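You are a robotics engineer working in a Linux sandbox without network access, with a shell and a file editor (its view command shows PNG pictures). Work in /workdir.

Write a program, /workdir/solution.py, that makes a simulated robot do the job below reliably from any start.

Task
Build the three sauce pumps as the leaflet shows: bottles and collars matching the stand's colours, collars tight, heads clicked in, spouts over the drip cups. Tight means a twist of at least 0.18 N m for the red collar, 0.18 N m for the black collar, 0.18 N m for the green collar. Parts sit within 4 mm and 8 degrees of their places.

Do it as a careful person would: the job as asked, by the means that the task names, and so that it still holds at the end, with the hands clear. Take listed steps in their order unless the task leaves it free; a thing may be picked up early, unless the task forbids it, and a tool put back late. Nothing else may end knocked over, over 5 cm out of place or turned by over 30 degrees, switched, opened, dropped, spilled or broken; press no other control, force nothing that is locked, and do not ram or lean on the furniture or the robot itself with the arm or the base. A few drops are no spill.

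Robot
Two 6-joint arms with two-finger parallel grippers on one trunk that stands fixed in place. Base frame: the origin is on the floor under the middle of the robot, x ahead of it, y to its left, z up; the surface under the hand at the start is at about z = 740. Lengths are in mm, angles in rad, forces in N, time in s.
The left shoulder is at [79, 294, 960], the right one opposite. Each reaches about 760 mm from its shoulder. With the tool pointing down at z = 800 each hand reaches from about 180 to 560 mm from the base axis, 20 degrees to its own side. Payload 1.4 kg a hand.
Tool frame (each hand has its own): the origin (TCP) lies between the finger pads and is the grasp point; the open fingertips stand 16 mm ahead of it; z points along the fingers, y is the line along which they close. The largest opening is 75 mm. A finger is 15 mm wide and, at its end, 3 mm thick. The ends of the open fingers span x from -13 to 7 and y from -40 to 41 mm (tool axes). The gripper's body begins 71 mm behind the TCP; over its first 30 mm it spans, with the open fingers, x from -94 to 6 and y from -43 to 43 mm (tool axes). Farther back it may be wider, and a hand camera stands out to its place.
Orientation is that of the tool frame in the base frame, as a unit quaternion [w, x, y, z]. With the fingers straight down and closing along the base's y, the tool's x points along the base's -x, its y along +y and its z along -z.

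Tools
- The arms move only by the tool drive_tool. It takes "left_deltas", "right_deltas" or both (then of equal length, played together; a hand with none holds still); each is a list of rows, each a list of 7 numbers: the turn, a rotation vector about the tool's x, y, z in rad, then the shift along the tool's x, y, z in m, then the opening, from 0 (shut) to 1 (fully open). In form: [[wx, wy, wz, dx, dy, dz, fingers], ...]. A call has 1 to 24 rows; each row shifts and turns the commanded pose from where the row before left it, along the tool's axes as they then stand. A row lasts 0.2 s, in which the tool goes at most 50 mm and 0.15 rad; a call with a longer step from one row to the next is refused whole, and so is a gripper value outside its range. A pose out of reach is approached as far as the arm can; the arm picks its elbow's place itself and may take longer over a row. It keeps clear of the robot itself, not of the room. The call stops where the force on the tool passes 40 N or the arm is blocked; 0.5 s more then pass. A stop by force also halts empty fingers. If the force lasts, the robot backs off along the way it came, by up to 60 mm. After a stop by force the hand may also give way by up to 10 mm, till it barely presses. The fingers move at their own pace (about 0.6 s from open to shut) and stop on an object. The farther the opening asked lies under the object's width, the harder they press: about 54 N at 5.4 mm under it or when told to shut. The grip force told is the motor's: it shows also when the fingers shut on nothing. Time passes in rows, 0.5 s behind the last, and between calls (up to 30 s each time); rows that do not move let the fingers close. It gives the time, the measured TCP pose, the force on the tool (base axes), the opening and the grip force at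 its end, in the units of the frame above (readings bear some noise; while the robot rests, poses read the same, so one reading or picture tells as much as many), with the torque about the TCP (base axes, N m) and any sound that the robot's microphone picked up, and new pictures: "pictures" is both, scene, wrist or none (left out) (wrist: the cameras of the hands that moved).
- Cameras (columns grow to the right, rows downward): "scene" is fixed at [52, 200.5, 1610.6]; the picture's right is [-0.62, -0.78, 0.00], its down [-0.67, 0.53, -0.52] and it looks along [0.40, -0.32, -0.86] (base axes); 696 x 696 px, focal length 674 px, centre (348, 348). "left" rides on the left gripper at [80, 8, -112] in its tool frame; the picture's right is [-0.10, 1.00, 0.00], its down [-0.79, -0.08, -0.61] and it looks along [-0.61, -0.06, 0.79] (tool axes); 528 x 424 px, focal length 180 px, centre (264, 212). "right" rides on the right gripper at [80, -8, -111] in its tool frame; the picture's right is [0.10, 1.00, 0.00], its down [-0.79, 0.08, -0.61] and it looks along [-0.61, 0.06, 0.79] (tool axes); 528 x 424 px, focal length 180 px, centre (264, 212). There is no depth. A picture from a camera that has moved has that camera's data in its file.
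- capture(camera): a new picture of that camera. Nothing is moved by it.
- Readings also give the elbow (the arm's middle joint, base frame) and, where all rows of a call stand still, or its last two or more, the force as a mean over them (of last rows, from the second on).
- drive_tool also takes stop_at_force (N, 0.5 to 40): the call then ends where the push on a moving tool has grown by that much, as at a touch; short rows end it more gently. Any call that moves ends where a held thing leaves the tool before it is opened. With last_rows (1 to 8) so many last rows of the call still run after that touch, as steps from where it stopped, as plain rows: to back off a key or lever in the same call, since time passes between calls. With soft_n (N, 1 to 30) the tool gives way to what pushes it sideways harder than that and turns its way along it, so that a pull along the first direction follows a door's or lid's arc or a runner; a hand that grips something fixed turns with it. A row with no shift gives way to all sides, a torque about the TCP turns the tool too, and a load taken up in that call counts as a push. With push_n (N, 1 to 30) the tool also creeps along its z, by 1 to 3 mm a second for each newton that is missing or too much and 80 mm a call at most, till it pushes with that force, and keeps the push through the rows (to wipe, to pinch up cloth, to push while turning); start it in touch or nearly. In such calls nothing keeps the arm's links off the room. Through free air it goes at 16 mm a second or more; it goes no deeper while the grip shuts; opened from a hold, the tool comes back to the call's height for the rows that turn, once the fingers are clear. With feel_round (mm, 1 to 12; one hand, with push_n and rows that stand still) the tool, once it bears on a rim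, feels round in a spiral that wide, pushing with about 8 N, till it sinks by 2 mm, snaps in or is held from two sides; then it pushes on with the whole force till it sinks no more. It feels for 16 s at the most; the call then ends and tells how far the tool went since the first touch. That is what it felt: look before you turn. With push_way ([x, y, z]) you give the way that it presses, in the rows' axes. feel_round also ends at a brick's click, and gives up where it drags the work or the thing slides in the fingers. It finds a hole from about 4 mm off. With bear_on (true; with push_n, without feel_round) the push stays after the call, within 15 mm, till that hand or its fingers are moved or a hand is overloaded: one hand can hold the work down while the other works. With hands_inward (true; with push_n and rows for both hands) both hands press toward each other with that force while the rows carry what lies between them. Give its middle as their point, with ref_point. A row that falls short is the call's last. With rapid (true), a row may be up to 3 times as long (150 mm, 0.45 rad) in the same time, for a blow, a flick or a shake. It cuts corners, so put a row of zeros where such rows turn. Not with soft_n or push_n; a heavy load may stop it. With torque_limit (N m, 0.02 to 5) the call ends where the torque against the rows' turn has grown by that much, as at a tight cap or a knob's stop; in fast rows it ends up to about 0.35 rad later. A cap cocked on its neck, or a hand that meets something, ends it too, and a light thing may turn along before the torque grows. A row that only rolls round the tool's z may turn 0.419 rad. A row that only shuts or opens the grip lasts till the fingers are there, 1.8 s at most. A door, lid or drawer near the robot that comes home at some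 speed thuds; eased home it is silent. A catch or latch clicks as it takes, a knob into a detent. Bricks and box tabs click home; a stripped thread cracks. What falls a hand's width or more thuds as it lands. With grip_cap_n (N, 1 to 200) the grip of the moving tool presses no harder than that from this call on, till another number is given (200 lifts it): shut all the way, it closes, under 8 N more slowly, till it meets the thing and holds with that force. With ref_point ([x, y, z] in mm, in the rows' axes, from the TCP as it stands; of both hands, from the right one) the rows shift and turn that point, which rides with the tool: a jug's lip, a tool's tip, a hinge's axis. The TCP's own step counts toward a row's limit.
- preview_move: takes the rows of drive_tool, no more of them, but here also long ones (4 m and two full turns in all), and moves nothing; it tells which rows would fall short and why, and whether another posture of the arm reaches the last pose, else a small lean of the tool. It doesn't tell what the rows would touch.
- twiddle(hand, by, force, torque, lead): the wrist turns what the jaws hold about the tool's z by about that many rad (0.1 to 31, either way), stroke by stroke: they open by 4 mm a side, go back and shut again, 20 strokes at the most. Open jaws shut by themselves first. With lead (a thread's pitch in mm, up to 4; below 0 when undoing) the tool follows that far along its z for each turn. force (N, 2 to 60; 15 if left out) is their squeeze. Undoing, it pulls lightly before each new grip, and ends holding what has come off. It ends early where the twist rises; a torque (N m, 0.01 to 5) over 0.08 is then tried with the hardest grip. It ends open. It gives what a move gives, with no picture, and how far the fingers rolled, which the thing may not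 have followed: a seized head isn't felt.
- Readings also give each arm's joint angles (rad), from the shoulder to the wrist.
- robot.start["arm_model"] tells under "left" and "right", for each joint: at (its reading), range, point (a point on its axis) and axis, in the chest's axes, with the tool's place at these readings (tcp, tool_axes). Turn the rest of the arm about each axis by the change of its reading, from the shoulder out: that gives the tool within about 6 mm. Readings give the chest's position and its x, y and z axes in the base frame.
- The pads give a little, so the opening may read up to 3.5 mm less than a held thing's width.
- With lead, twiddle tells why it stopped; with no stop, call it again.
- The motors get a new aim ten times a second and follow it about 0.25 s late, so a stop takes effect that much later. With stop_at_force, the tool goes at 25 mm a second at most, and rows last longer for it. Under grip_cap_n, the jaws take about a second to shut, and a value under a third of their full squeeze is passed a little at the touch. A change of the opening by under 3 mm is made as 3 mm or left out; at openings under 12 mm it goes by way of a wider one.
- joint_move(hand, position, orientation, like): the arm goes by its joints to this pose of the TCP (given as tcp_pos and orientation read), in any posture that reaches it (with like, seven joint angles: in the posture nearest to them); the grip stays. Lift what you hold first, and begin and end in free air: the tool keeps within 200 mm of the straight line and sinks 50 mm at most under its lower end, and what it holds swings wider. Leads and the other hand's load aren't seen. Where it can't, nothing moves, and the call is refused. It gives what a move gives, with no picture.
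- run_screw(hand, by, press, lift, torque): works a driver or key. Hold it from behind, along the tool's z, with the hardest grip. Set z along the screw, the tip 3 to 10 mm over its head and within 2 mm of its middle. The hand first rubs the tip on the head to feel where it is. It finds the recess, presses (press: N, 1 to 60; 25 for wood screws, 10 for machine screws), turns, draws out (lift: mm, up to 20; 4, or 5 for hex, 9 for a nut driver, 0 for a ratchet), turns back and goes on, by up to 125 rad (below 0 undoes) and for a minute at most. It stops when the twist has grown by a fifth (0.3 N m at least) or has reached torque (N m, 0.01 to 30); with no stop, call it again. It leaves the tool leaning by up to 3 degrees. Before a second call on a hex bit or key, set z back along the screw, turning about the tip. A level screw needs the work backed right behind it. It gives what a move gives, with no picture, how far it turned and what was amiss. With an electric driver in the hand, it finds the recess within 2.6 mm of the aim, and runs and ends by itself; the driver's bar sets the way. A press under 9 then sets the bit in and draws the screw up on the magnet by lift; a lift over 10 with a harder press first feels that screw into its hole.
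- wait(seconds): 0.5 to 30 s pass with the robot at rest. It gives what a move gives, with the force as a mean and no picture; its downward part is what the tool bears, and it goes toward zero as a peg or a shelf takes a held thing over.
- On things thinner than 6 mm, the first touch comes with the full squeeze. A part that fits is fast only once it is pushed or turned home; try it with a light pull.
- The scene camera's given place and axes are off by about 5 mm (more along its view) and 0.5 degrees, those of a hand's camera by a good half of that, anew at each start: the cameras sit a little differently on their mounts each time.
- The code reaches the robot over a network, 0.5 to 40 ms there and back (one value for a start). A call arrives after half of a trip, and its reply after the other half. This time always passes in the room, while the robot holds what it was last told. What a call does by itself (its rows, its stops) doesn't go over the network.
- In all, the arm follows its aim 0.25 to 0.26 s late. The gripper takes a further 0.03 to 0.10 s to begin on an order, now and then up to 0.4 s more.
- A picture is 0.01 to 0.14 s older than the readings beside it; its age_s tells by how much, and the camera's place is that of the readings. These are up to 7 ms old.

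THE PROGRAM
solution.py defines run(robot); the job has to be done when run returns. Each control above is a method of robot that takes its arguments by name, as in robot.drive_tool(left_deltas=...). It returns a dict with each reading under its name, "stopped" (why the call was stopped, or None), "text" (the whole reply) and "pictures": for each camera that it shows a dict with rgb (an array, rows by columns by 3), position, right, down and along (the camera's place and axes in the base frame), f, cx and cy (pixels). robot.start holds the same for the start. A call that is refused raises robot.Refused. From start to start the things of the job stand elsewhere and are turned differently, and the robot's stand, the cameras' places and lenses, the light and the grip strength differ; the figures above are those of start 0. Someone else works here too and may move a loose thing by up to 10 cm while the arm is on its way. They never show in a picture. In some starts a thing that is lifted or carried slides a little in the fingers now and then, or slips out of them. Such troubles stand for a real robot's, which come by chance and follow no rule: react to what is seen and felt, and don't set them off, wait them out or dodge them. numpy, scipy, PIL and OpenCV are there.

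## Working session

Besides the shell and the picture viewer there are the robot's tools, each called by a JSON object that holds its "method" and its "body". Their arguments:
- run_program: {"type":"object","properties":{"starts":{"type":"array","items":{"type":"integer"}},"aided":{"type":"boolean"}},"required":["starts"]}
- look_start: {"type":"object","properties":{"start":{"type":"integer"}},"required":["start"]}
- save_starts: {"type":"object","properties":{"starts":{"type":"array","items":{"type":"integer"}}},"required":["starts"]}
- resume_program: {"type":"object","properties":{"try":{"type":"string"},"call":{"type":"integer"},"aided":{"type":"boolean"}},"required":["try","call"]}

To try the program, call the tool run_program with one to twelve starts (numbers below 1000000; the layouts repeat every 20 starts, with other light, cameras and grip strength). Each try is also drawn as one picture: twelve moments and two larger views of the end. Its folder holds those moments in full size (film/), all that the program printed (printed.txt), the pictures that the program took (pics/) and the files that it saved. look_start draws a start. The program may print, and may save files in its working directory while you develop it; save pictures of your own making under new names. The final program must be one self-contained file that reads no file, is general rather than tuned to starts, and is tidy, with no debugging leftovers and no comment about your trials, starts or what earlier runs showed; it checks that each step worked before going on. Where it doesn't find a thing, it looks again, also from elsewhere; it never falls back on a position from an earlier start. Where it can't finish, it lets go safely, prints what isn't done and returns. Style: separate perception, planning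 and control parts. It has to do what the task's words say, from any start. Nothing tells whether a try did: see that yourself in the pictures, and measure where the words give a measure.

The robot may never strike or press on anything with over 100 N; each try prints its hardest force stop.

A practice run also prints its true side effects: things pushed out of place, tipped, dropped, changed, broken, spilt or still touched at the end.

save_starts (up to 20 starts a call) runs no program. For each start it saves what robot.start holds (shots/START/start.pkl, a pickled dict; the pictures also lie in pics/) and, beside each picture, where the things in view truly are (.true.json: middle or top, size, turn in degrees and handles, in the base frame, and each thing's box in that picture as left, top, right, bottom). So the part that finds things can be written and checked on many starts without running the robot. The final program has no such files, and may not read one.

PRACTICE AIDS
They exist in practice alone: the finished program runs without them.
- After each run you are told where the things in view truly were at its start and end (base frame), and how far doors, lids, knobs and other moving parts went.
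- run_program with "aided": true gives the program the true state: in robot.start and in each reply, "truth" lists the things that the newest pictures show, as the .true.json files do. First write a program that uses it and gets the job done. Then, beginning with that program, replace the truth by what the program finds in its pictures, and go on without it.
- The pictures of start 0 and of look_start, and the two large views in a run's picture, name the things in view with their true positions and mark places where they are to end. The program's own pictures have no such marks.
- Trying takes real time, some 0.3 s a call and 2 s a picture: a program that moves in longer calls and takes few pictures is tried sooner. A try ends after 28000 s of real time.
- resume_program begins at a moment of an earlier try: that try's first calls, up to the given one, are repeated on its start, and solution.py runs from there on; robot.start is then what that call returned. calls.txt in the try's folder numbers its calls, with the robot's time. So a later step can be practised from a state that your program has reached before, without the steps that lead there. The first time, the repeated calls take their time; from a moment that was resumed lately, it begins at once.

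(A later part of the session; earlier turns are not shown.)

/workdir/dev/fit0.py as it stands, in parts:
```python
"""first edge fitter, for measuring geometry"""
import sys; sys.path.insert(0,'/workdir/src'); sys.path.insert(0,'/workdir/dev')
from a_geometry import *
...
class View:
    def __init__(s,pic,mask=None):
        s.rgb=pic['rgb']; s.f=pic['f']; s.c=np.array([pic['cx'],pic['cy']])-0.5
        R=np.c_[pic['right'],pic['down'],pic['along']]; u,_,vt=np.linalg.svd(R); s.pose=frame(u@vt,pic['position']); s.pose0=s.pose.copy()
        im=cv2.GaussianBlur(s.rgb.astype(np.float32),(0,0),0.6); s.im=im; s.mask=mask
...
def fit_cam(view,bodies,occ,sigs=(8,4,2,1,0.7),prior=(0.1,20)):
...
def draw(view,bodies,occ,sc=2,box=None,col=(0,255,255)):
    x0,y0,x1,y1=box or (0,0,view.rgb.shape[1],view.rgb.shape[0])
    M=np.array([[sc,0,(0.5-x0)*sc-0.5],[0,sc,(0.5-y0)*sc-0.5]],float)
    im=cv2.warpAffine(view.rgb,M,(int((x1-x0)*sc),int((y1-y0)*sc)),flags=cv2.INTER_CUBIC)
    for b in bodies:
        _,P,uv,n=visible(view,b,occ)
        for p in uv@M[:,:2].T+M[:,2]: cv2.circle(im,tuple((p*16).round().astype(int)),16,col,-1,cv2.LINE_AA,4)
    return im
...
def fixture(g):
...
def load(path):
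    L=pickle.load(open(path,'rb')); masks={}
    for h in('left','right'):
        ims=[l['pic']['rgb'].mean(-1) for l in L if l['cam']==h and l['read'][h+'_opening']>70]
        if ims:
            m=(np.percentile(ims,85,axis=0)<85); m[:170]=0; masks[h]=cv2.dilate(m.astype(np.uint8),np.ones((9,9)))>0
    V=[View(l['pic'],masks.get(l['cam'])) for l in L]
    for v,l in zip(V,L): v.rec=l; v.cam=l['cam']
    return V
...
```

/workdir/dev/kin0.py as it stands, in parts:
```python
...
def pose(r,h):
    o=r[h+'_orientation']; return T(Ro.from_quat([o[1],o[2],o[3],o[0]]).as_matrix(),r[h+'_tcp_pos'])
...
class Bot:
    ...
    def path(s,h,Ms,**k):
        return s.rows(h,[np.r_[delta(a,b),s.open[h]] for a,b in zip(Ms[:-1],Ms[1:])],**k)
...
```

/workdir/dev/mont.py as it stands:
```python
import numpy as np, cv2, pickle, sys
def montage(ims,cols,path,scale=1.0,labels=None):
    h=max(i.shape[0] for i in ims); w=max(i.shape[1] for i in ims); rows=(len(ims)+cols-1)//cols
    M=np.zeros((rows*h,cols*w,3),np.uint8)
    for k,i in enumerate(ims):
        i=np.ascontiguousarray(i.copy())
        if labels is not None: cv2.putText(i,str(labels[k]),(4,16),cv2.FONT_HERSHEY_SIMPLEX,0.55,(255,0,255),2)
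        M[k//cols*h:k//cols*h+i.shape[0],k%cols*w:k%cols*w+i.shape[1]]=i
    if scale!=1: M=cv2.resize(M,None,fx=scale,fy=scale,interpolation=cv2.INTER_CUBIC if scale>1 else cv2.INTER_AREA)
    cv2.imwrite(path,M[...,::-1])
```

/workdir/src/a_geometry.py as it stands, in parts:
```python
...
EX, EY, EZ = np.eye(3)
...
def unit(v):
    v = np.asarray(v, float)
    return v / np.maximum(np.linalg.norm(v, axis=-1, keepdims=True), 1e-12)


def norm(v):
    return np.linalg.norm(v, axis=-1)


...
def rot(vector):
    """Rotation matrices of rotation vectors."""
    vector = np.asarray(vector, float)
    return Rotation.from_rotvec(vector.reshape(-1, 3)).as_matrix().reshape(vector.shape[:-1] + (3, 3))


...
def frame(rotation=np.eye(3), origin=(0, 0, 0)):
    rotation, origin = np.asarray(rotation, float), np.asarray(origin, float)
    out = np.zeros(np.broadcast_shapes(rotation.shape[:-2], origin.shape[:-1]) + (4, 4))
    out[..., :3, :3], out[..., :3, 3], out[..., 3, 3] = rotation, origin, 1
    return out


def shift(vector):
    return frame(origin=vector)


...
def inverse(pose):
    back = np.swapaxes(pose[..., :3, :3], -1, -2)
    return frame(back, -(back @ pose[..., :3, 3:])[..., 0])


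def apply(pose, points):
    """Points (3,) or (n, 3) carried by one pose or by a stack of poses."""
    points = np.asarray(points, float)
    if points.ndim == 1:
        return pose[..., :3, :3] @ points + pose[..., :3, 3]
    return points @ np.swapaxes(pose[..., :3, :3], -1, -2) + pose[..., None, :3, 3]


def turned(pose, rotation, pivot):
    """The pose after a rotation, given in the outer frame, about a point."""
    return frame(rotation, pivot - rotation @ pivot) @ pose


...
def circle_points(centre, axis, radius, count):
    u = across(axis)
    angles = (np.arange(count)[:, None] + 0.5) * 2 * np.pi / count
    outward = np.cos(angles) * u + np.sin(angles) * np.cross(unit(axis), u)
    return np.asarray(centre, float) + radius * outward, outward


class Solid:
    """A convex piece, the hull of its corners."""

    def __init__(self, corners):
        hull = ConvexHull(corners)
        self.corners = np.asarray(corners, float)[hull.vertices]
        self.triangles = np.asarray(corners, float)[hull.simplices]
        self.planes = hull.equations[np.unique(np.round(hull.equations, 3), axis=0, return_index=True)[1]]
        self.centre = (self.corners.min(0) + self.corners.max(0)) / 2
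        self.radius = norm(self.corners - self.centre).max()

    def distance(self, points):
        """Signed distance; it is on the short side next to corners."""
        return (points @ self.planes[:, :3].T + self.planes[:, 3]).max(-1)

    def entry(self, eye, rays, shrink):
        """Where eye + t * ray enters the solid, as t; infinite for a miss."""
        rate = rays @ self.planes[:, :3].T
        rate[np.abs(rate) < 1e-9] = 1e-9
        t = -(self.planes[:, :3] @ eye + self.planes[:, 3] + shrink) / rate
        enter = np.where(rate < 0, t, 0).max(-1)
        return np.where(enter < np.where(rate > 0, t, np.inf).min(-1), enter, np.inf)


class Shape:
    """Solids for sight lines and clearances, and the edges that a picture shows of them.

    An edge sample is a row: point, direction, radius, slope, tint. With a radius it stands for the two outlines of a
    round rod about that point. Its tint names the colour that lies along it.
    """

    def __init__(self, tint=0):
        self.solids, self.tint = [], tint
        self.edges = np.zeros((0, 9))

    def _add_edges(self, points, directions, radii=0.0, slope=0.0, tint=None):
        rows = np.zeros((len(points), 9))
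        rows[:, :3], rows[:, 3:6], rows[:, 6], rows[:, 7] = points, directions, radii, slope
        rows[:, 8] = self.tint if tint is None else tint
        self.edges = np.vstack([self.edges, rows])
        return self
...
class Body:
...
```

```bash
cd /workdir; cat > /tmp/t2.py <<'E'
import sys; sys.path.insert(0,'/workdir/dev')
from fit0 import *
g,offs,sp=pickle.load(open('/workdir/dev/g1.pkl','rb'))
V=load('/workdir/runs/003_start0/log.pkl')
F=Body(fixture(g),shift((490,-190,750)))
ims=[]
for i,box in [(10,(30,0,330,230)),(39,(130,0,430,230)),(14,(228,0,528,230)),(24,(0,40,300,270))]:
    print(fit_cam(V[i],[F],[F],sigs=(12,8,6,4,2,1,0.7))); ims.append(draw(V[i],[F],[F],2.6,box))
montage(ims,2,'/tmp/a.png')
E
python3 /tmp/t2.py
```

```text
(522, np.float64(0.4653256894961106), np.float64(0.485133359027448))
(820, np.float64(0.5924572193549449), np.float64(0.4255920313292684))
(574, np.float64(0.6156241550256553), np.float64(0.4234613243001847))
(338, np.float64(0.4388398072246301), np.float64(0.455120535494529))
```

View /tmp/a.png

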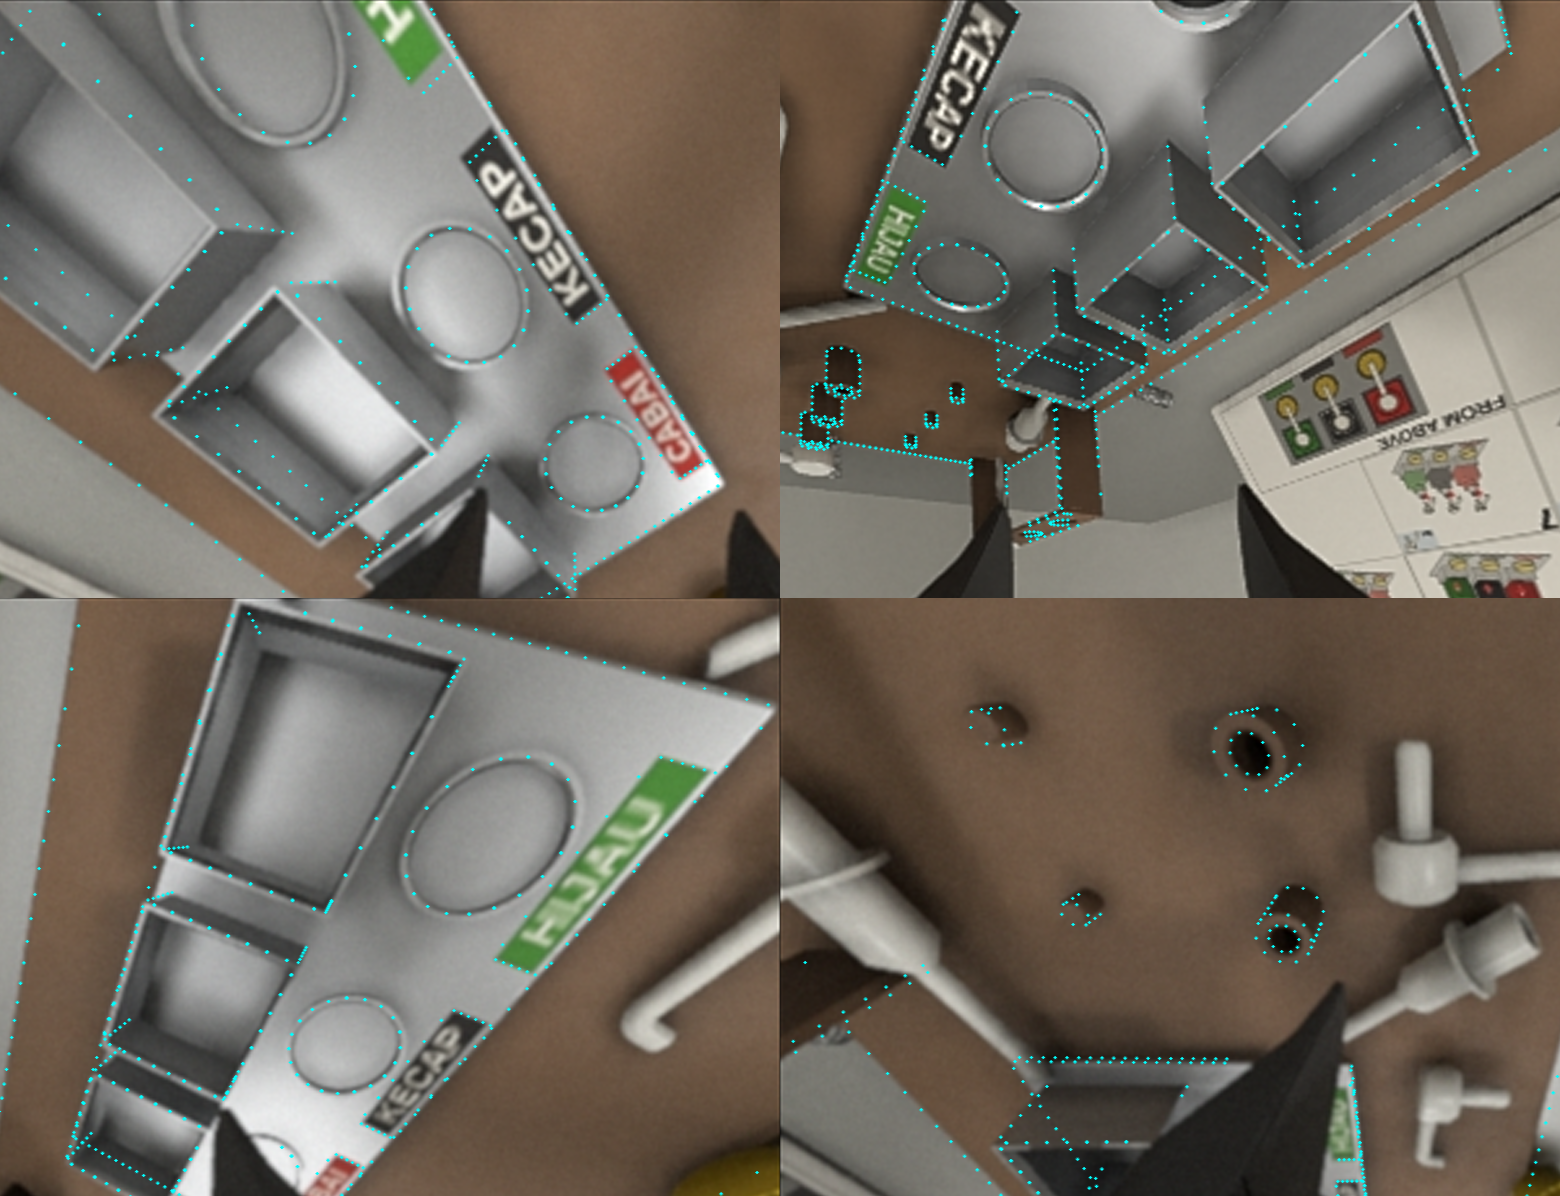

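```bash
cd /workdir; python3 - <<'E'
import re
s=open('src/a_geometry.py').read()
a=s.index('class Solid:'); 
s=s[:a]+'''class Solid:
    """A convex piece of one material, the hull of its corners."""

    def __init__(self, corners, material):
        hull = ConvexHull(corners)
        self.material = material
        self.corners = np.asarray(corners, float)[hull.vertices]
        self.triangles = np.asarray(corners, float)[hull.simplices]
        self.planes = hull.equations[np.unique(np.round(hull.equations, 3), axis=0, return_index=True)[1]]
        self.low, self.high = self.corners.min(0), self.corners.max(0)
        self.centre = (self.low + self.high) / 2
        self.radius = norm(self.corners - self.centre).max()

    def distance(self, points):
        """Signed distance; it is on the short side next to corners."""
        return (self.planes[:, :3] @ points.T + self.planes[:, 3:]).max(0)

    def entry(self, eye, rays, shrink):
        """Where eye + t * ray enters the solid, as t; infinite for a miss."""
        rate = self.planes[:, :3] @ rays.T + 1e-12
        t = -((self.planes[:, :3] @ eye + self.planes[:, 3])[:, None] + shrink) / rate
        enter = np.where(rate < 0, t, 0).max(0, initial=0)
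        return np.where(enter < np.where(rate > 0, t, np.inf).min(0), enter, np.inf)


class Shape:
    """Solids for sight lines and clearances, and the edges that a picture shows of them.

    An edge sample is a row: point, direction, radius, slope. With a radius it stands for the two outlines of a round
    rod about that point.
    """

    def __init__(self, material):
        self.solids, self.material = [], material
        self.edges = np.zeros((0, 8))

    def of(self, material):
        """Sets the material of the solids that follow."""
        self.material = material
        return self

    def _add_edges(self, points, directions, radii=0.0, slope=0.0):
        rows = np.zeros((len(points), 8))
        rows[:, :3], rows[:, 3:6], rows[:, 6], rows[:, 7] = points, directions, radii, slope
        self.edges = np.vstack([self.edges, rows])
        return self

    def line(self, a, b, count):
        a, b = np.asarray(a, float), np.asarray(b, float)
        return self._add_edges(a + (np.arange(count)[:, None] + 0.5) / count * (b - a), unit(b - a))

    def outline(self, corners, counts):
        for a, b, count in zip(corners, np.roll(corners, -1, 0), itertools.cycle(counts)):
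            self.line(a, b, count)
        return self

    def circle(self, centre, radius, count, axis=EZ):
        points, outward = circle_points(centre, axis, radius, count)
        return self._add_edges(points, np.cross(unit(axis), outward))

    def hull(self, *corners):
        self.solids.append(Solid(np.vstack(corners), self.material))
        return self

    def box(self, low, high):
        return self.hull(list(itertools.product(*zip(low, high))))

    def rod(self, a, b, radius, end_radius=None, count=0, solid=True):
        """A round rod or cone from a to b, with count samples on its outline."""
        a, b = np.asarray(a, float), np.asarray(b, float)
        end_radius = radius if end_radius is None else end_radius
        if solid:
            sides = 16 if max(radius, end_radius) > 13 else 12 if max(radius, end_radius) > 6 else 8
            swell = 2 / (1 + np.cos(np.pi / sides))
            self.hull(circle_points(a, b - a, radius * swell, sides)[0],
                      circle_points(b, b - a, end_radius * swell, sides)[0])
        t = (np.arange(count) + 0.5) / max(count, 1)
        return self._add_edges(a + t[:, None] * (b - a), unit(b - a), radius + t * (end_radius - radius),
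                               (end_radius - radius) / norm(b - a))

    def finish(self):
        self.corners = np.vstack([s.corners for s in self.solids])
        self.centre = (self.corners.min(0) + self.corners.max(0)) / 2
        self.radius = norm(self.corners - self.centre).max()
        self.centres = np.array([s.centre for s in self.solids])
        self.radii = np.array([s.radius for s in self.solids])
        return self

    def skin(self, step):
        """Points about step apart on the surface."""
        found = []
        for solid in self.solids:
            for a, b, c in solid.triangles:
                count = int(np.ceil(2 * max(norm(b - a), norm(c - a), norm(c - b)) / step))
                i, j = np.nonzero(np.add.outer(np.arange(count + 1), np.arange(count + 1)) <= count)
                found.append(a + np.outer(i / count, b - a) + np.outer(j / count, c - a))
        points = np.vstack([self.corners] + found)
        points = points[np.min([s.distance(points) for s in self.solids], 0) > -0.2]
        return points[np.sort(np.unique(np.floor(points / step), axis=0, return_index=True)[1])]

    def distance(self, points, reach):
        """Signed distance of points in the shape's frame, cut off at reach."""
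        out = np.full(len(points), float(reach))
        for solid in self.solids:
            near = np.flatnonzero(((points > solid.low - reach) & (points < solid.high + reach)).all(-1))
            if len(near):
                out[near] = np.minimum(out[near], solid.distance(points[near]))
        return out

    def entry(self, eye, rays, shrink):
        """Where each ray from the eye first meets the shape, as a multiple of the ray, and the material there."""
        depth, material = np.full(len(rays), np.inf), np.zeros(len(rays), int)
        offsets = self.centres - eye
        along = offsets @ unit(rays).T
        passes = (along ** 2 > (np.sum(offsets ** 2, -1) - self.radii ** 2)[:, None]) & (along > -self.radii[:, None])
        for k in np.flatnonzero(passes.any(1)):
            near = np.flatnonzero(passes[k])
            t = self.solids[k].entry(eye, rays[near], shrink[near])
            closer = t < depth[near]
            depth[near[closer]], material[near[closer]] = t[closer], self.solids[k].material
        return depth, material


@dataclass(eq=False)
class Body:
    shape: Shape
    pose: np.ndarray

    @property
    def middle(self):
        return apply(self.pose, self.shape.centre)

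    def distance(self, points, reach):
        return self.shape.distance(apply(inverse(self.pose), points), reach)


def first_hits(bodies, eye, rays, shrink=0.0):
    """For each ray from the eye: the multiple of it at which it first meets a body, the material and the body."""
    depth, material, which = np.full(len(rays), np.inf), np.zeros(len(rays), int), np.full(len(rays), -1)
    directions, shrink = unit(rays), np.broadcast_to(shrink, len(rays))
    for k, body in enumerate(bodies):
        offset = body.middle - eye
        along = directions @ offset
        near = np.flatnonzero((offset @ offset - along ** 2 < body.shape.radius ** 2) & (along > -body.shape.radius))
        if len(near):
            turn = body.pose[:3, :3]
            t, met = body.shape.entry((eye - body.pose[:3, 3]) @ turn, rays[near] @ turn, shrink[near])
            closer = t < depth[near]
            depth[near[closer]], material[near[closer]], which[near[closer]] = t[closer], met[closer], k
    return depth, material, which
'''
open('src/a_geometry.py','w').write(s)
E
cat > dev/fit1.py <<'E'
"""material aware edge fitter, for measuring geometry"""
import sys; sys.path.insert(0,'/workdir/src'); sys.path.insert(0,'/workdir/dev')
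from a_geometry import *
import pickle, kin0
from mont import montage
np.set_printoptions(precision=2,suppress=True,linewidth=200)
METAL,BROWN,RED,GREEN,BLACK,YELLOW,WHITE,COIL,UNKNOWN=range(9)
OPP=np.array([[1/3,1/3,1/3],[1,-1,0],[.5,.5,-1]])
PAL=np.array([(150,150,150),(125,92,70),(190,40,35),(70,145,55),(45,43,42),(185,150,40),(205,205,198),(150,150,150),(0,0,0)])@OPP.T
def contrasts():
    W=np.zeros((9,9,3)); E=np.zeros((9,9))
    for a in range(8):
        for b in range(8):
            d=PAL[a]-PAL[b]
            if norm(d[1:])>15: d=d*((0.0 if METAL in(a,b) or COIL in (a,b) else 0.5 if BLACK in (a,b) else 0.15),1,1); W[a,b]=unit(d)
            elif abs(d[0])>80: W[a,b]=np.sign(d[0])*0.6,0,0
            elif abs(d[0])>30: W[a,b]=np.sign(d[0])*0.6,0,0; E[a,b]=0.5
            else: W[a,b]=0.4,0,0; E[a,b]=1
    return W,E
CW,CE=contrasts()
class View:
    def __init__(s,pic,mask=None):
        s.rgb=pic['rgb']; s.f=pic['f']; s.c=np.array([pic['cx'],pic['cy']])-0.5
        R=np.c_[pic['right'],pic['down'],pic['along']]; u,_,vt=np.linalg.svd(R); s.pose=frame(u@vt,pic['position']); s.pose0=s.pose.copy()
        im=s.rgb.astype(np.float32); px=im[::4,::4].reshape(-1,3); gain=np.ones(3)
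        for tol in(0.25,0.12,0.06):
            p=px*gain; m=p.mean(1); ok=(np.ptp(p,axis=1)<tol*m)&(m>80)&(px.max(1)<245); c=np.median(p[ok]/m[ok,None],0); gain=gain/c
        s.im=cv2.GaussianBlur((im*gain@OPP.T).astype(np.float32),(0,0),0.6); s.mask=mask
    def project(s,X):
        C=apply(inverse(s.pose),X); z=np.maximum(C[...,2:],1e-3); return C[...,:2]/z*s.f+s.c,C[...,2]
    def rays(s,uv): return np.c_[(uv-s.c)/s.f,np.ones(len(uv))]@s.pose[:3,:3].T
def edge_points(body,eye):
    e=body.shape.edges; P=apply(body.pose,e[:,:3]); D=e[:,3:6]@body.pose[:3,:3].T
    l=e[:,6]>0
    if not l.any(): return P,D,np.ones(len(P),bool)
    c,a,r,k=P[l],D[l],e[l,6:7],e[l,7:8]; v=eye-c; h=np.sum(v*a,-1,keepdims=True); w=v-h*a; d=norm(w)[:,None]; w=w/d
    cs=(r+k*h)/d; ok=np.abs(cs[:,0])<0.97; cs=np.clip(cs,-1,1); sn=np.sqrt(1-cs**2); t=np.cross(a,w)
    out=[(P[~l],D[~l],np.ones((~l).sum(),bool))]
    for sg in (1,-1):
        n=cs*w+sg*sn*t; out.append(((c+r*n),unit(a+k*n),ok))
    return [np.concatenate(x) for x in zip(*out)]
def visible(view,body,occ):
    eye=view.pose[:3,3]; P,D,ok=edge_points(body,eye); uv,z=view.project(P); H,W=view.rgb.shape[:2]
    ok&=(z>15)&(uv[:,0]>3)&(uv[:,1]>3)&(uv[:,0]<W-4)&(uv[:,1]<H-4)
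    i=np.flatnonzero(ok)
    if view.mask is not None: i=i[~view.mask[uv[i,1].round().astype(int),uv[i,0].round().astype(int)]]
    P,uv,z=P[i],uv[i],z[i]; tang=view.project(P+D[i]*0.5)[0]-uv; n=unit(np.c_[-tang[:,1],tang[:,0]])
    side=n*np.maximum(0.8,0.6*view.f/z)[:,None]
    t,m,_=first_hits(occ,eye,view.rays(np.vstack([uv,uv+side,uv-side])),np.repeat([0.5,0,0],len(uv))); t=t.reshape(3,-1); m=m.reshape(3,-1)
    k=(t[0]>z-1.0)&(m[1]!=UNKNOWN)&(m[2]!=UNKNOWN)
    return i[k],P[k],uv[k],n[k],m[1:,k].T
def peaks(view,uv,n,m,K):
    t=np.arange(-K-1,K+1.01,0.5); tg=np.c_[n[:,1],-n[:,0]]; prof=0
    for o in(-1,0,1):
        q=(uv[:,None]+t[None,:,None]*n[:,None]+o*tg[:,None]).astype(np.float32)
        prof=prof+cv2.remap(view.im,q[...,0],q[...,1],cv2.INTER_CUBIC,borderMode=cv2.BORDER_REPLICATE)/3
    s=np.einsum('ntc,nc->nt',prof[:,2:]-prof[:,:-2],CW[m[:,0],m[:,1]]); s=np.maximum(s,-s*CE[m[:,0],m[:,1]][:,None]); t=t[1:-1]
    a,b,c=s[:,:-2],s[:,1:-1],s[:,2:]; pk=(b>a)&(b>=c); off=t[1:-1]+0.25*(a-c)/np.minimum(a-2*b+c,-1e-6)*pk
    return off,np.where(pk,b,0)*np.where(m[:,0]==m[:,1],0.5,1)[:,None]
def choose(off,st,cur,sig):
    sc=st**2/(st**2+5**2)*np.sqrt(st)*np.exp(-0.5*((off-cur[:,None])/sig)**2); j=sc.argmax(1); r=np.arange(len(j)); s=st[r,j]
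    res=off[r,j]-cur; return res,s**2/(s**2+5**2)*np.exp(-0.5*(res/sig)**2)
def jac(view,P,n,pivot):
    C=apply(inverse(view.pose),P); g=np.c_[n*view.f/C[:,2:],-np.sum(n*C[:,:2],-1)*view.f/C[:,2]**2]@view.pose[:3,:3].T
    return np.c_[np.cross(P-pivot,g),g]
def step(pose,x,pivot): return shift(x[3:])@turned(pose,rot(x[:3]),pivot)
def fit_cam(view,bodies,occ,sigs=(8,4,2,1,0.7),prior=(0.1,20)):
    for sig in sigs:
        P,uv,n,m=[np.concatenate(x) for x in zip(*[visible(view,b,occ)[1:] for b in bodies])]
        if sig>2.5: k=m[:,0]!=m[:,1]; P,uv,n,m=P[k],uv[k],n[k],m[k]
        if len(P)<10: return 0,0,0
        off,st=peaks(view,uv,n,m,np.ceil(sig*2.5)); piv=view.pose[:3,3].copy(); J=-jac(view,P,n,piv); x=np.zeros(6)
        for it in range(6):
            res,w=choose(off,st,J@x,sig); H=J.T@(J*w[:,None])/sig**2+np.diag(np.r_[[prior[0]]*3,[prior[1]]*3]**-2.); x+=np.linalg.solve(H,J.T@(w*res)/sig**2)
        view.pose=step(view.pose,x,piv)
    k=m[:,0]!=m[:,1]
    return k.sum(),w[k].mean(),np.sqrt((w*res**2).sum()/w.sum())
def fit_body(views,body,occ,sigs=(3,2,1,0.7),prior=np.r_[.2,.2,.2,10,10,10]):
    for sig in sigs:
        piv=body.middle; Js,offs,sts=[],[],[]
        for v in views:
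            _,P,uv,n,m=visible(v,body,occ)
            if len(P)<3: continue
            off,st=peaks(v,uv,n,m,np.ceil(sig*2.5)); Js.append(jac(v,P,n,piv)); offs.append(off); sts.append(st)
        if not Js: return 0,0,0
        J,off,st=map(np.concatenate,(Js,offs,sts)); x=np.zeros(6)
        for it in range(6):
            res,w=choose(off,st,J@x,sig); H=J.T@(J*w[:,None])/sig**2+np.diag(prior**-2.); x+=np.linalg.solve(H,J.T@(w*res)/sig**2)
        body.pose=step(body.pose,x,piv)
    return len(J),w.sum()/len(J),np.sqrt((w*res**2).sum()/w.sum())
def draw(view,bodies,occ,sc=2,box=None,col=(0,255,255)):
    x0,y0,x1,y1=box or (0,0,view.rgb.shape[1],view.rgb.shape[0])
    M=np.array([[sc,0,(0.5-x0)*sc-0.5],[0,sc,(0.5-y0)*sc-0.5]],float)
    im=cv2.warpAffine(view.rgb,M,(int((x1-x0)*sc),int((y1-y0)*sc)),flags=cv2.INTER_CUBIC)
    for b in bodies:
        _,P,uv,n,m=visible(view,b,occ)
        for p,mm in zip(uv@M[:,:2].T+M[:,2],m): cv2.circle(im,tuple((p*16).round().astype(int)),16,col if mm[0]!=mm[1] else (255,0,255),-1,cv2.LINE_AA,4)
    return im
def rect(x0,x1,y0,y1,z): return np.array([[x0,y0,z],[x1,y0,z],[x1,y1,z],[x0,y1,z]],float)
FX=dict(bx=159,by=359,bt=10,bz=0,sy=0,px0=-53,px1=100,py=124,pt=3,pitch=80,kx=57,kw=31.3,kh=39,rx=-9,rr=22,rh=7,lx0=-52,lx1=-36,lw=30,
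  hy=-255,hp=55,gx=35,gr=4.3,gh=11,cx=-40,cr=9.2,ci=5,ch=25,ax=125,aw=20,al=84,ah=98,at=3,ar=11,aleg=4,ahx=125)
def fixture(g):
    g=type('G',(),g); s=Shape(BROWN)
    s.box((-g.bx,-g.by,-g.bt),(g.bx,g.by,0)).outline(rect(-g.bx,g.bx,-g.by,g.by,g.bz),(40,80)).outline(rect(-g.bx,g.bx,-g.by,g.by,-g.bt),(40,80))
    s.of(METAL).box((g.px0,g.sy-g.py,0),(g.px1,g.sy+g.py,g.pt))
    s.outline(rect(g.px0,g.px1,g.sy-g.py,g.sy+g.py,g.pt),(25,40)).outline(rect(g.px0,g.px1,g.sy-g.py,g.sy+g.py,0),(25,40))
    for k,col in zip((1,0,-1),(RED,BLACK,GREEN)):
        y=g.sy+k*g.pitch; ki=g.kw-1.8; s.of(METAL)
        for a,b in(((-g.kw,-g.kw),(g.kw,-ki)),((-g.kw,ki),(g.kw,g.kw)),((-g.kw,-g.kw),(-ki,g.kw)),((ki,-g.kw),(g.kw,g.kw))): s.box((g.kx+a[0],y+a[1],0),(g.kx+b[0],y+b[1],g.kh))
        c=rect(g.kx-g.kw,g.kx+g.kw,y-g.kw,y+g.kw,g.kh); s.outline(c,(10,))
        for p in c: s.line(p,(p[0],p[1],g.pt),6)
        s.circle((g.rx,y,g.rh),g.rr,20)
        s.of(col).box((g.lx0,y-g.lw,0),(g.lx1,y+g.lw,g.pt+0.05)).outline(rect(g.lx0,g.lx1,y-g.lw,y+g.lw,g.pt+0.05),(4,14))
        y=g.hy+k*g.hp; s.of(BROWN)
        s.rod((g.gx,y,0),(g.gx,y,g.gh),g.gr,count=3).circle((g.gx,y,g.gh),g.gr,6).rod((g.cx,y,0),(g.cx,y,g.ch),g.cr,count=5).circle((g.cx,y,g.ch),g.cr,10).circle((g.cx,y,g.ch),g.ci,10).circle((g.cx,y,0),g.cr,10)
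        s.of(BLACK).rod((g.cx,y,g.ch-1),(g.cx,y,g.ch+.05),g.ci)
        s.of(METAL).rod((g.ahx,y,g.ah-1),(g.ahx,y,g.ah+.05),g.ar).circle((g.ahx,y,g.ah),g.ar,16)
    s.of(BROWN).box((g.ax-g.aw,g.hy-g.al,g.ah-g.at),(g.ax+g.aw,g.hy+g.al,g.ah)); c=rect(g.ax-g.aw,g.ax+g.aw,g.hy-g.al,g.hy+g.al,g.ah); s.outline(c,(8,24))
    for p in c: s.line(p,(p[0],p[1],0),14)
    c=rect(g.ax-g.aw,g.ax+g.aw,g.hy-g.al+g.aleg,g.hy+g.al-g.aleg,g.ah-g.at); s.outline(c,(8,24))
    for p in c: s.line(p,(p[0],p[1],0),14)
    for k in(-1,1): s.box((g.ax-g.aw,g.hy+k*g.al,0),(g.ax+g.aw,g.hy+k*(g.al-g.aleg),g.ah))
    return s.finish()
def load(path):
    L=pickle.load(open(path,'rb')); masks={}
    for h in('left','right'):
        ims=[l['pic']['rgb'].mean(-1) for l in L if l['cam']==h and l['read'][h+'_opening']>70]
        if ims:
            m=(np.percentile(ims,85,axis=0)<85); m[:170]=0; masks[h]=cv2.dilate(m.astype(np.uint8),np.ones((9,9)))>0
    V=[View(l['pic'],masks.get(l['cam'])) for l in L]
    for v,l in zip(V,L): v.rec=l; v.cam=l['cam']
    return V
def bundle(g,keys,make,views,sig,cams=True,others=lambda v:[],prior=3.0):
    S=make(g); Sk=[make({**g,k:g[k]+0.05}) for k in keys]; nk=len(keys); data=[]
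    for v in views:
        eye=v.pose[:3,3].copy(); occ=[Body(S,p) for p in v.poses]+others(v)
        for p in v.poses:
            i,P,uv,n,m=visible(v,Body(S,p),occ)
            if len(P)<5: continue
            off,st=peaks(v,uv,n,m,np.ceil(sig*2.5)); Jc=jac(v,P,n,eye)
            Jg=np.stack([np.sum(Jc[:,3:]*(edge_points(Body(s,p),eye)[0][i]-P),-1)/0.05 for s in Sk],1)
            if cams: data.append([v,eye,Jg,-Jc,off,st,np.zeros(6)])
            else: data.append([p,apply(p,S.centre),Jg,jac(v,P,n,apply(p,S.centre)),off,st,None])
    if not cams:
        grp={}
        for d in data: grp.setdefault(id(d[0]),[]).append(d)
        data=[[x[0][0],x[0][1]]+[np.concatenate([d[k] for d in x]) for k in(2,3,4,5)]+[np.zeros(6)] for x in grp.values()]
    xg=np.zeros(nk)
    for it in range(6):
        Hs=np.eye(nk)/prior**2*30; bs=np.zeros(nk); keep=[]; W=E=N=0
        for d in data:
            _,_,Jg,Jc,off,st,xc=d; res,w=choose(off,st,Jg@xg+Jc@xc,sig); W+=w.sum(); E+=(w*res**2).sum(); N+=len(w); w=w/sig**2
            A=np.linalg.inv(Jc.T@(Jc*w[:,None])+np.diag(np.r_[[.1]*3,[10]*3]**-2.)); B=Jc.T@(Jg*w[:,None]); c=Jc.T@(w*res)
            Hs+=Jg.T@(Jg*w[:,None])-B.T@A@B; bs+=Jg.T@(w*res)-B.T@A@c; keep.append((A,B,c))
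        dg=np.linalg.solve(Hs,bs); xg+=dg
        for d,(A,B,c) in zip(data,keep): d[6]=d[6]+A@(c-B@dg)
    for d in data:
        if cams: d[0].pose=step(d[0].pose,d[6],d[1])
        else: d[0][:]=step(d[0],d[6],d[1])
    for k,x in zip(keys,xg): g[k]=float(round(g[k]+x,2))
    return round(float(W/N),3),round(float(np.sqrt(E/W)),3)
E
cat > /tmp/t.py <<'E'
import sys; sys.path.insert(0,'/workdir/dev')
from fit1 import *
_,offs,sp=pickle.load(open('/workdir/dev/g1.pkl','rb')); g=dict(FX); SV=[]
for s in range(20):
    v=View(pickle.load(open(f'/workdir/shots/{s}/start.pkl','rb'))['pictures']['scene']); v.cam='scene'; v.pose=sp[s]; v.poses=[shift((490+offs[s][0],-190+offs[s][1],750))]; SV.append(v)
keys=[k for k in g if k not in('pitch','bt')]
V=[v for v in load('/workdir/runs/003_start0/log.pkl') if v.cam!='scene']
F=Body(fixture(g),shift((490,-190,750))); ok=[]
for v in V:
    r=fit_cam(v,[F],[F],sigs=(16,12,8,6,4,2,1,0.7)); v.poses=[F.pose]
    if r[1]>0.45: ok.append(v)
print(len(ok))
for sig in(2,2,1.5,1.5,1,1,1,0.7,0.7):
    r=bundle(g,keys,fixture,SV+ok,sig)
print(r,g)
pickle.dump((g,offs,[v.pose for v in SV]),open('/workdir/dev/g2.pkl','wb'))
F=Body(fixture(g),shift((490,-190,750)))
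V=load('/workdir/runs/003_start0/log.pkl');ims=[]
for i,box in [(10,(30,0,330,230)),(39,(130,0,430,230)),(14,(228,0,528,230)),(16,(190,0,490,230))]:
    print(fit_cam(V[i],[F],[F],sigs=(16,12,8,6,4,2,1,0.7))); ims.append(draw(V[i],[F],[F],2.4,box))
montage(ims,2,'/tmp/a.png')
E
time python3 /tmp/t.py 2>&1 | sed 's/np.float64//g' | tail -8
```

```text
  - use 'QJ' to joggle the input and make it full dimensional
  - use 'Qbk:0Bk:0' to delete coordinate k from the input.  You should
    pick the coordinate with the least range.  The hull will have the
    correct topology.
  - determine the flat containing the points, rotate the points
    into a coordinate plane, and delete the other coordinates.
  - add one or more points to make the input full dimensional.

real	0m8.722s
user	0m9.059s
sys	0m0.521s
```

View /tmp/a.png

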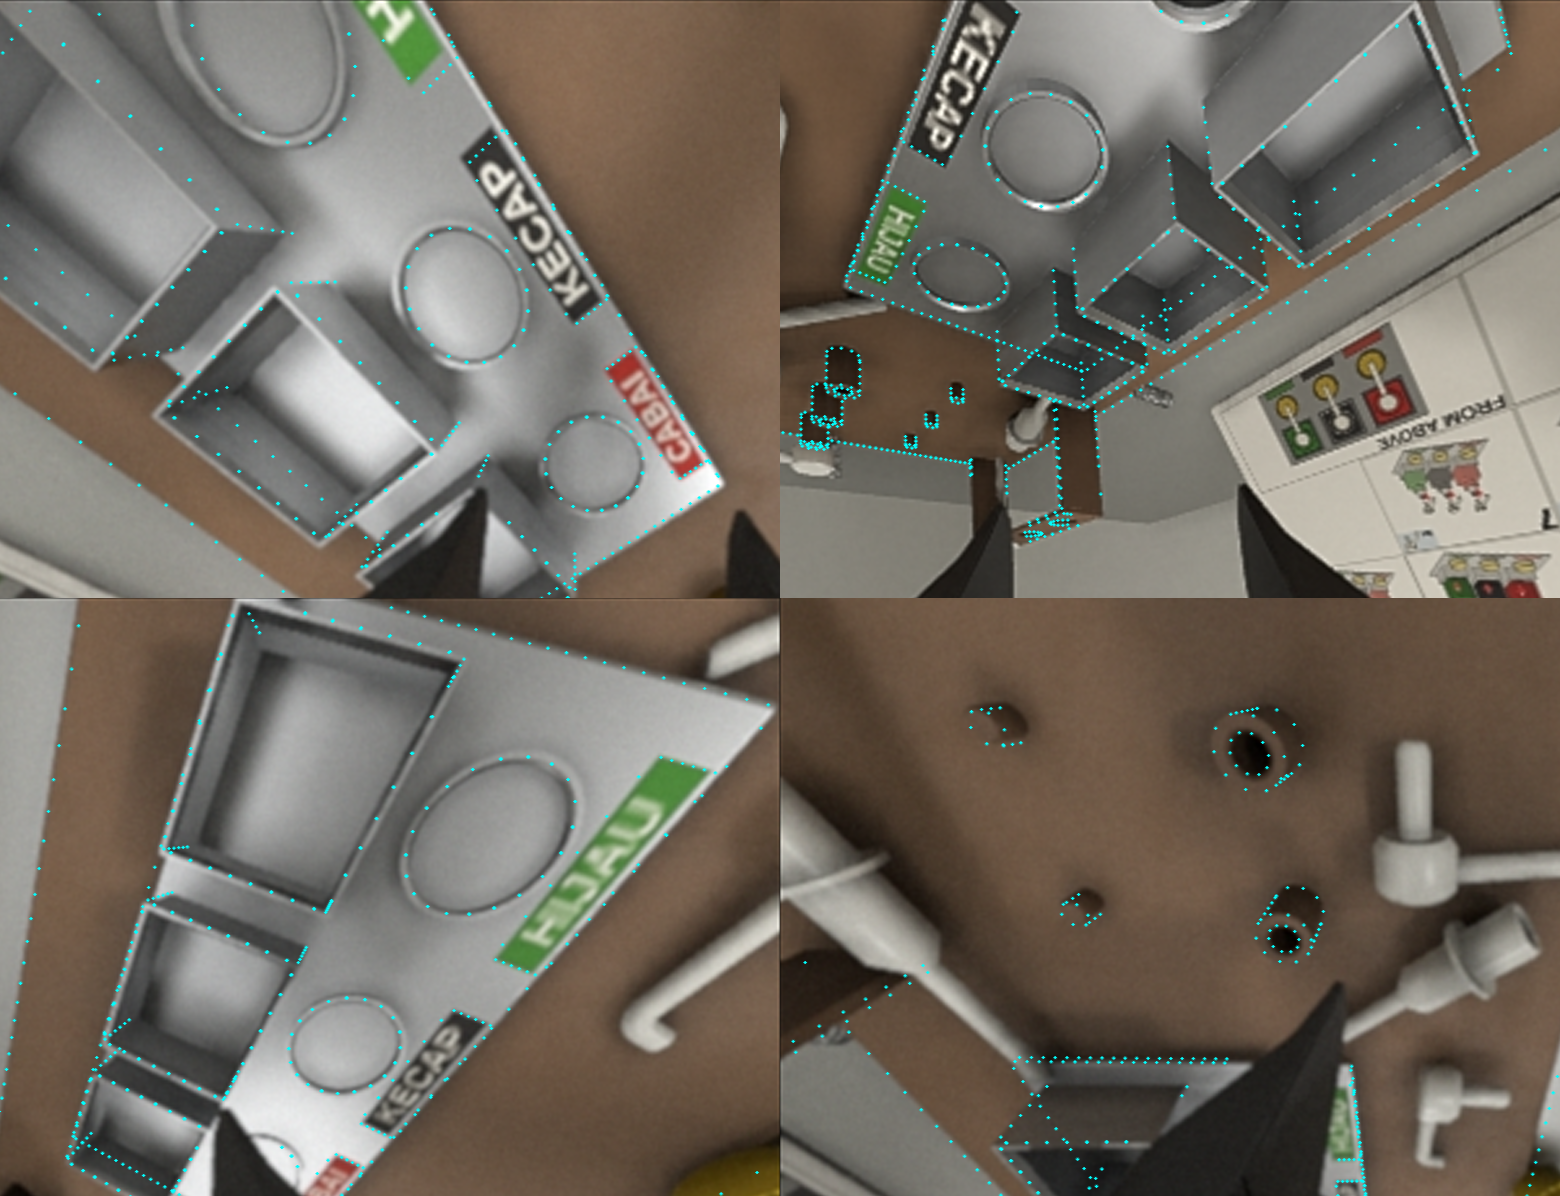

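```bash
cd /workdir; sed -i "s/    r=bundle(g,keys,fixture,SV+ok,sig)/    r=bundle(g,keys,fixture,SV+ok,sig); g.update({k:max(g[k],0.6) for k in('pt','at','aleg')})/" /tmp/t.py; time python3 /tmp/t.py 2>&1 | sed 's/np.float64//g' | tail -8
```

```text
20
(0.507, 0.328) {'bx': 159.94, 'by': 360.85, 'bt': 10, 'bz': -10.38, 'sy': 0.24, 'px0': -54.92, 'px1': 94.73, 'py': 124.8, 'pt': 0.79, 'pitch': 80, 'kx': 55.69, 'kw': 31.81, 'kh': 36.71, 'rx': -10.8, 'rr': 21.93, 'rh': 3.7, 'lx0': -51.59, 'lx1': -37.48, 'lw': 29.74, 'hy': -254.94, 'hp': 55.02, 'gx': 35.42, 'gr': 4.37, 'gh': 6.09, 'cx': -39.75, 'cr': 4.98, 'ci': 5.05, 'ch': 19.84, 'ax': 125.43, 'aw': 20.09, 'al': 84.27, 'ah': 92.39, 'at': 0.6, 'ar': 10.83, 'aleg': 0.6, 'ahx': 125.25}
(np.int64(219), (0.7480158104067173), (0.3188775114838694))
(np.int64(393), (0.575571252478302), (0.3495043100307344))
(np.int64(254), (0.6261104848500119), (0.4179573048540032))
(np.int64(466), (0.5936165489329286), (0.4703438809222709))
real	0m13.260s
user	0m14.357s
sys	0m0.602s
```

```bash
cd /workdir; sed -i "s/('pitch','bt')/('pitch','bt','bz','at','aleg','cr')/; s/r\[1\]>0.45/r[1]>0.5/" /tmp/t.py; sed -i 's/px0=-53,px1=100,py=124/px0=-55,px1=95,py=125/; s/kx=57/kx=55/; s/rx=-9,/rx=-11,/; s/lx0=-52,lx1=-36/lx0=-52,lx1=-38/; s/bx=159,by=359/bx=160,by=360/' dev/fit1.py;  time python3 /tmp/t.py 2>&1 | sed 's/np.float64//g' | tail -8
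```

```text
19
(0.479, 0.339) {'bx': 158.99, 'by': 359.18, 'bt': 10, 'bz': 0, 'sy': -0.21, 'px0': -54.51, 'px1': 94.87, 'py': 124.6, 'pt': 7.73, 'pitch': 80, 'kx': 55.42, 'kw': 31.87, 'kh': 44.3, 'rx': -10.87, 'rr': 22.01, 'rh': 11.0, 'lx0': -51.65, 'lx1': -37.61, 'lw': 29.68, 'hy': -255.46, 'hp': 55.12, 'gx': 35.51, 'gr': 4.4, 'gh': 13.15, 'cx': -39.79, 'cr': 9.2, 'ci': 5.05, 'ch': 26.34, 'ax': 125.29, 'aw': 19.79, 'al': 84.44, 'ah': 100.01, 'at': 3, 'ar': 10.85, 'aleg': 4, 'ahx': 124.65}
(np.int64(270), (0.6815544331530276), (0.38949018421629644))
(np.int64(404), (0.624115488765587), (0.27923405761436687))
(np.int64(289), (0.5868373691642497), (0.3897559363001051))
(np.int64(412), (0.5045478720475908), (0.43817526407243296))
real	0m12.138s
user	0m13.330s
sys	0m0.485s
```

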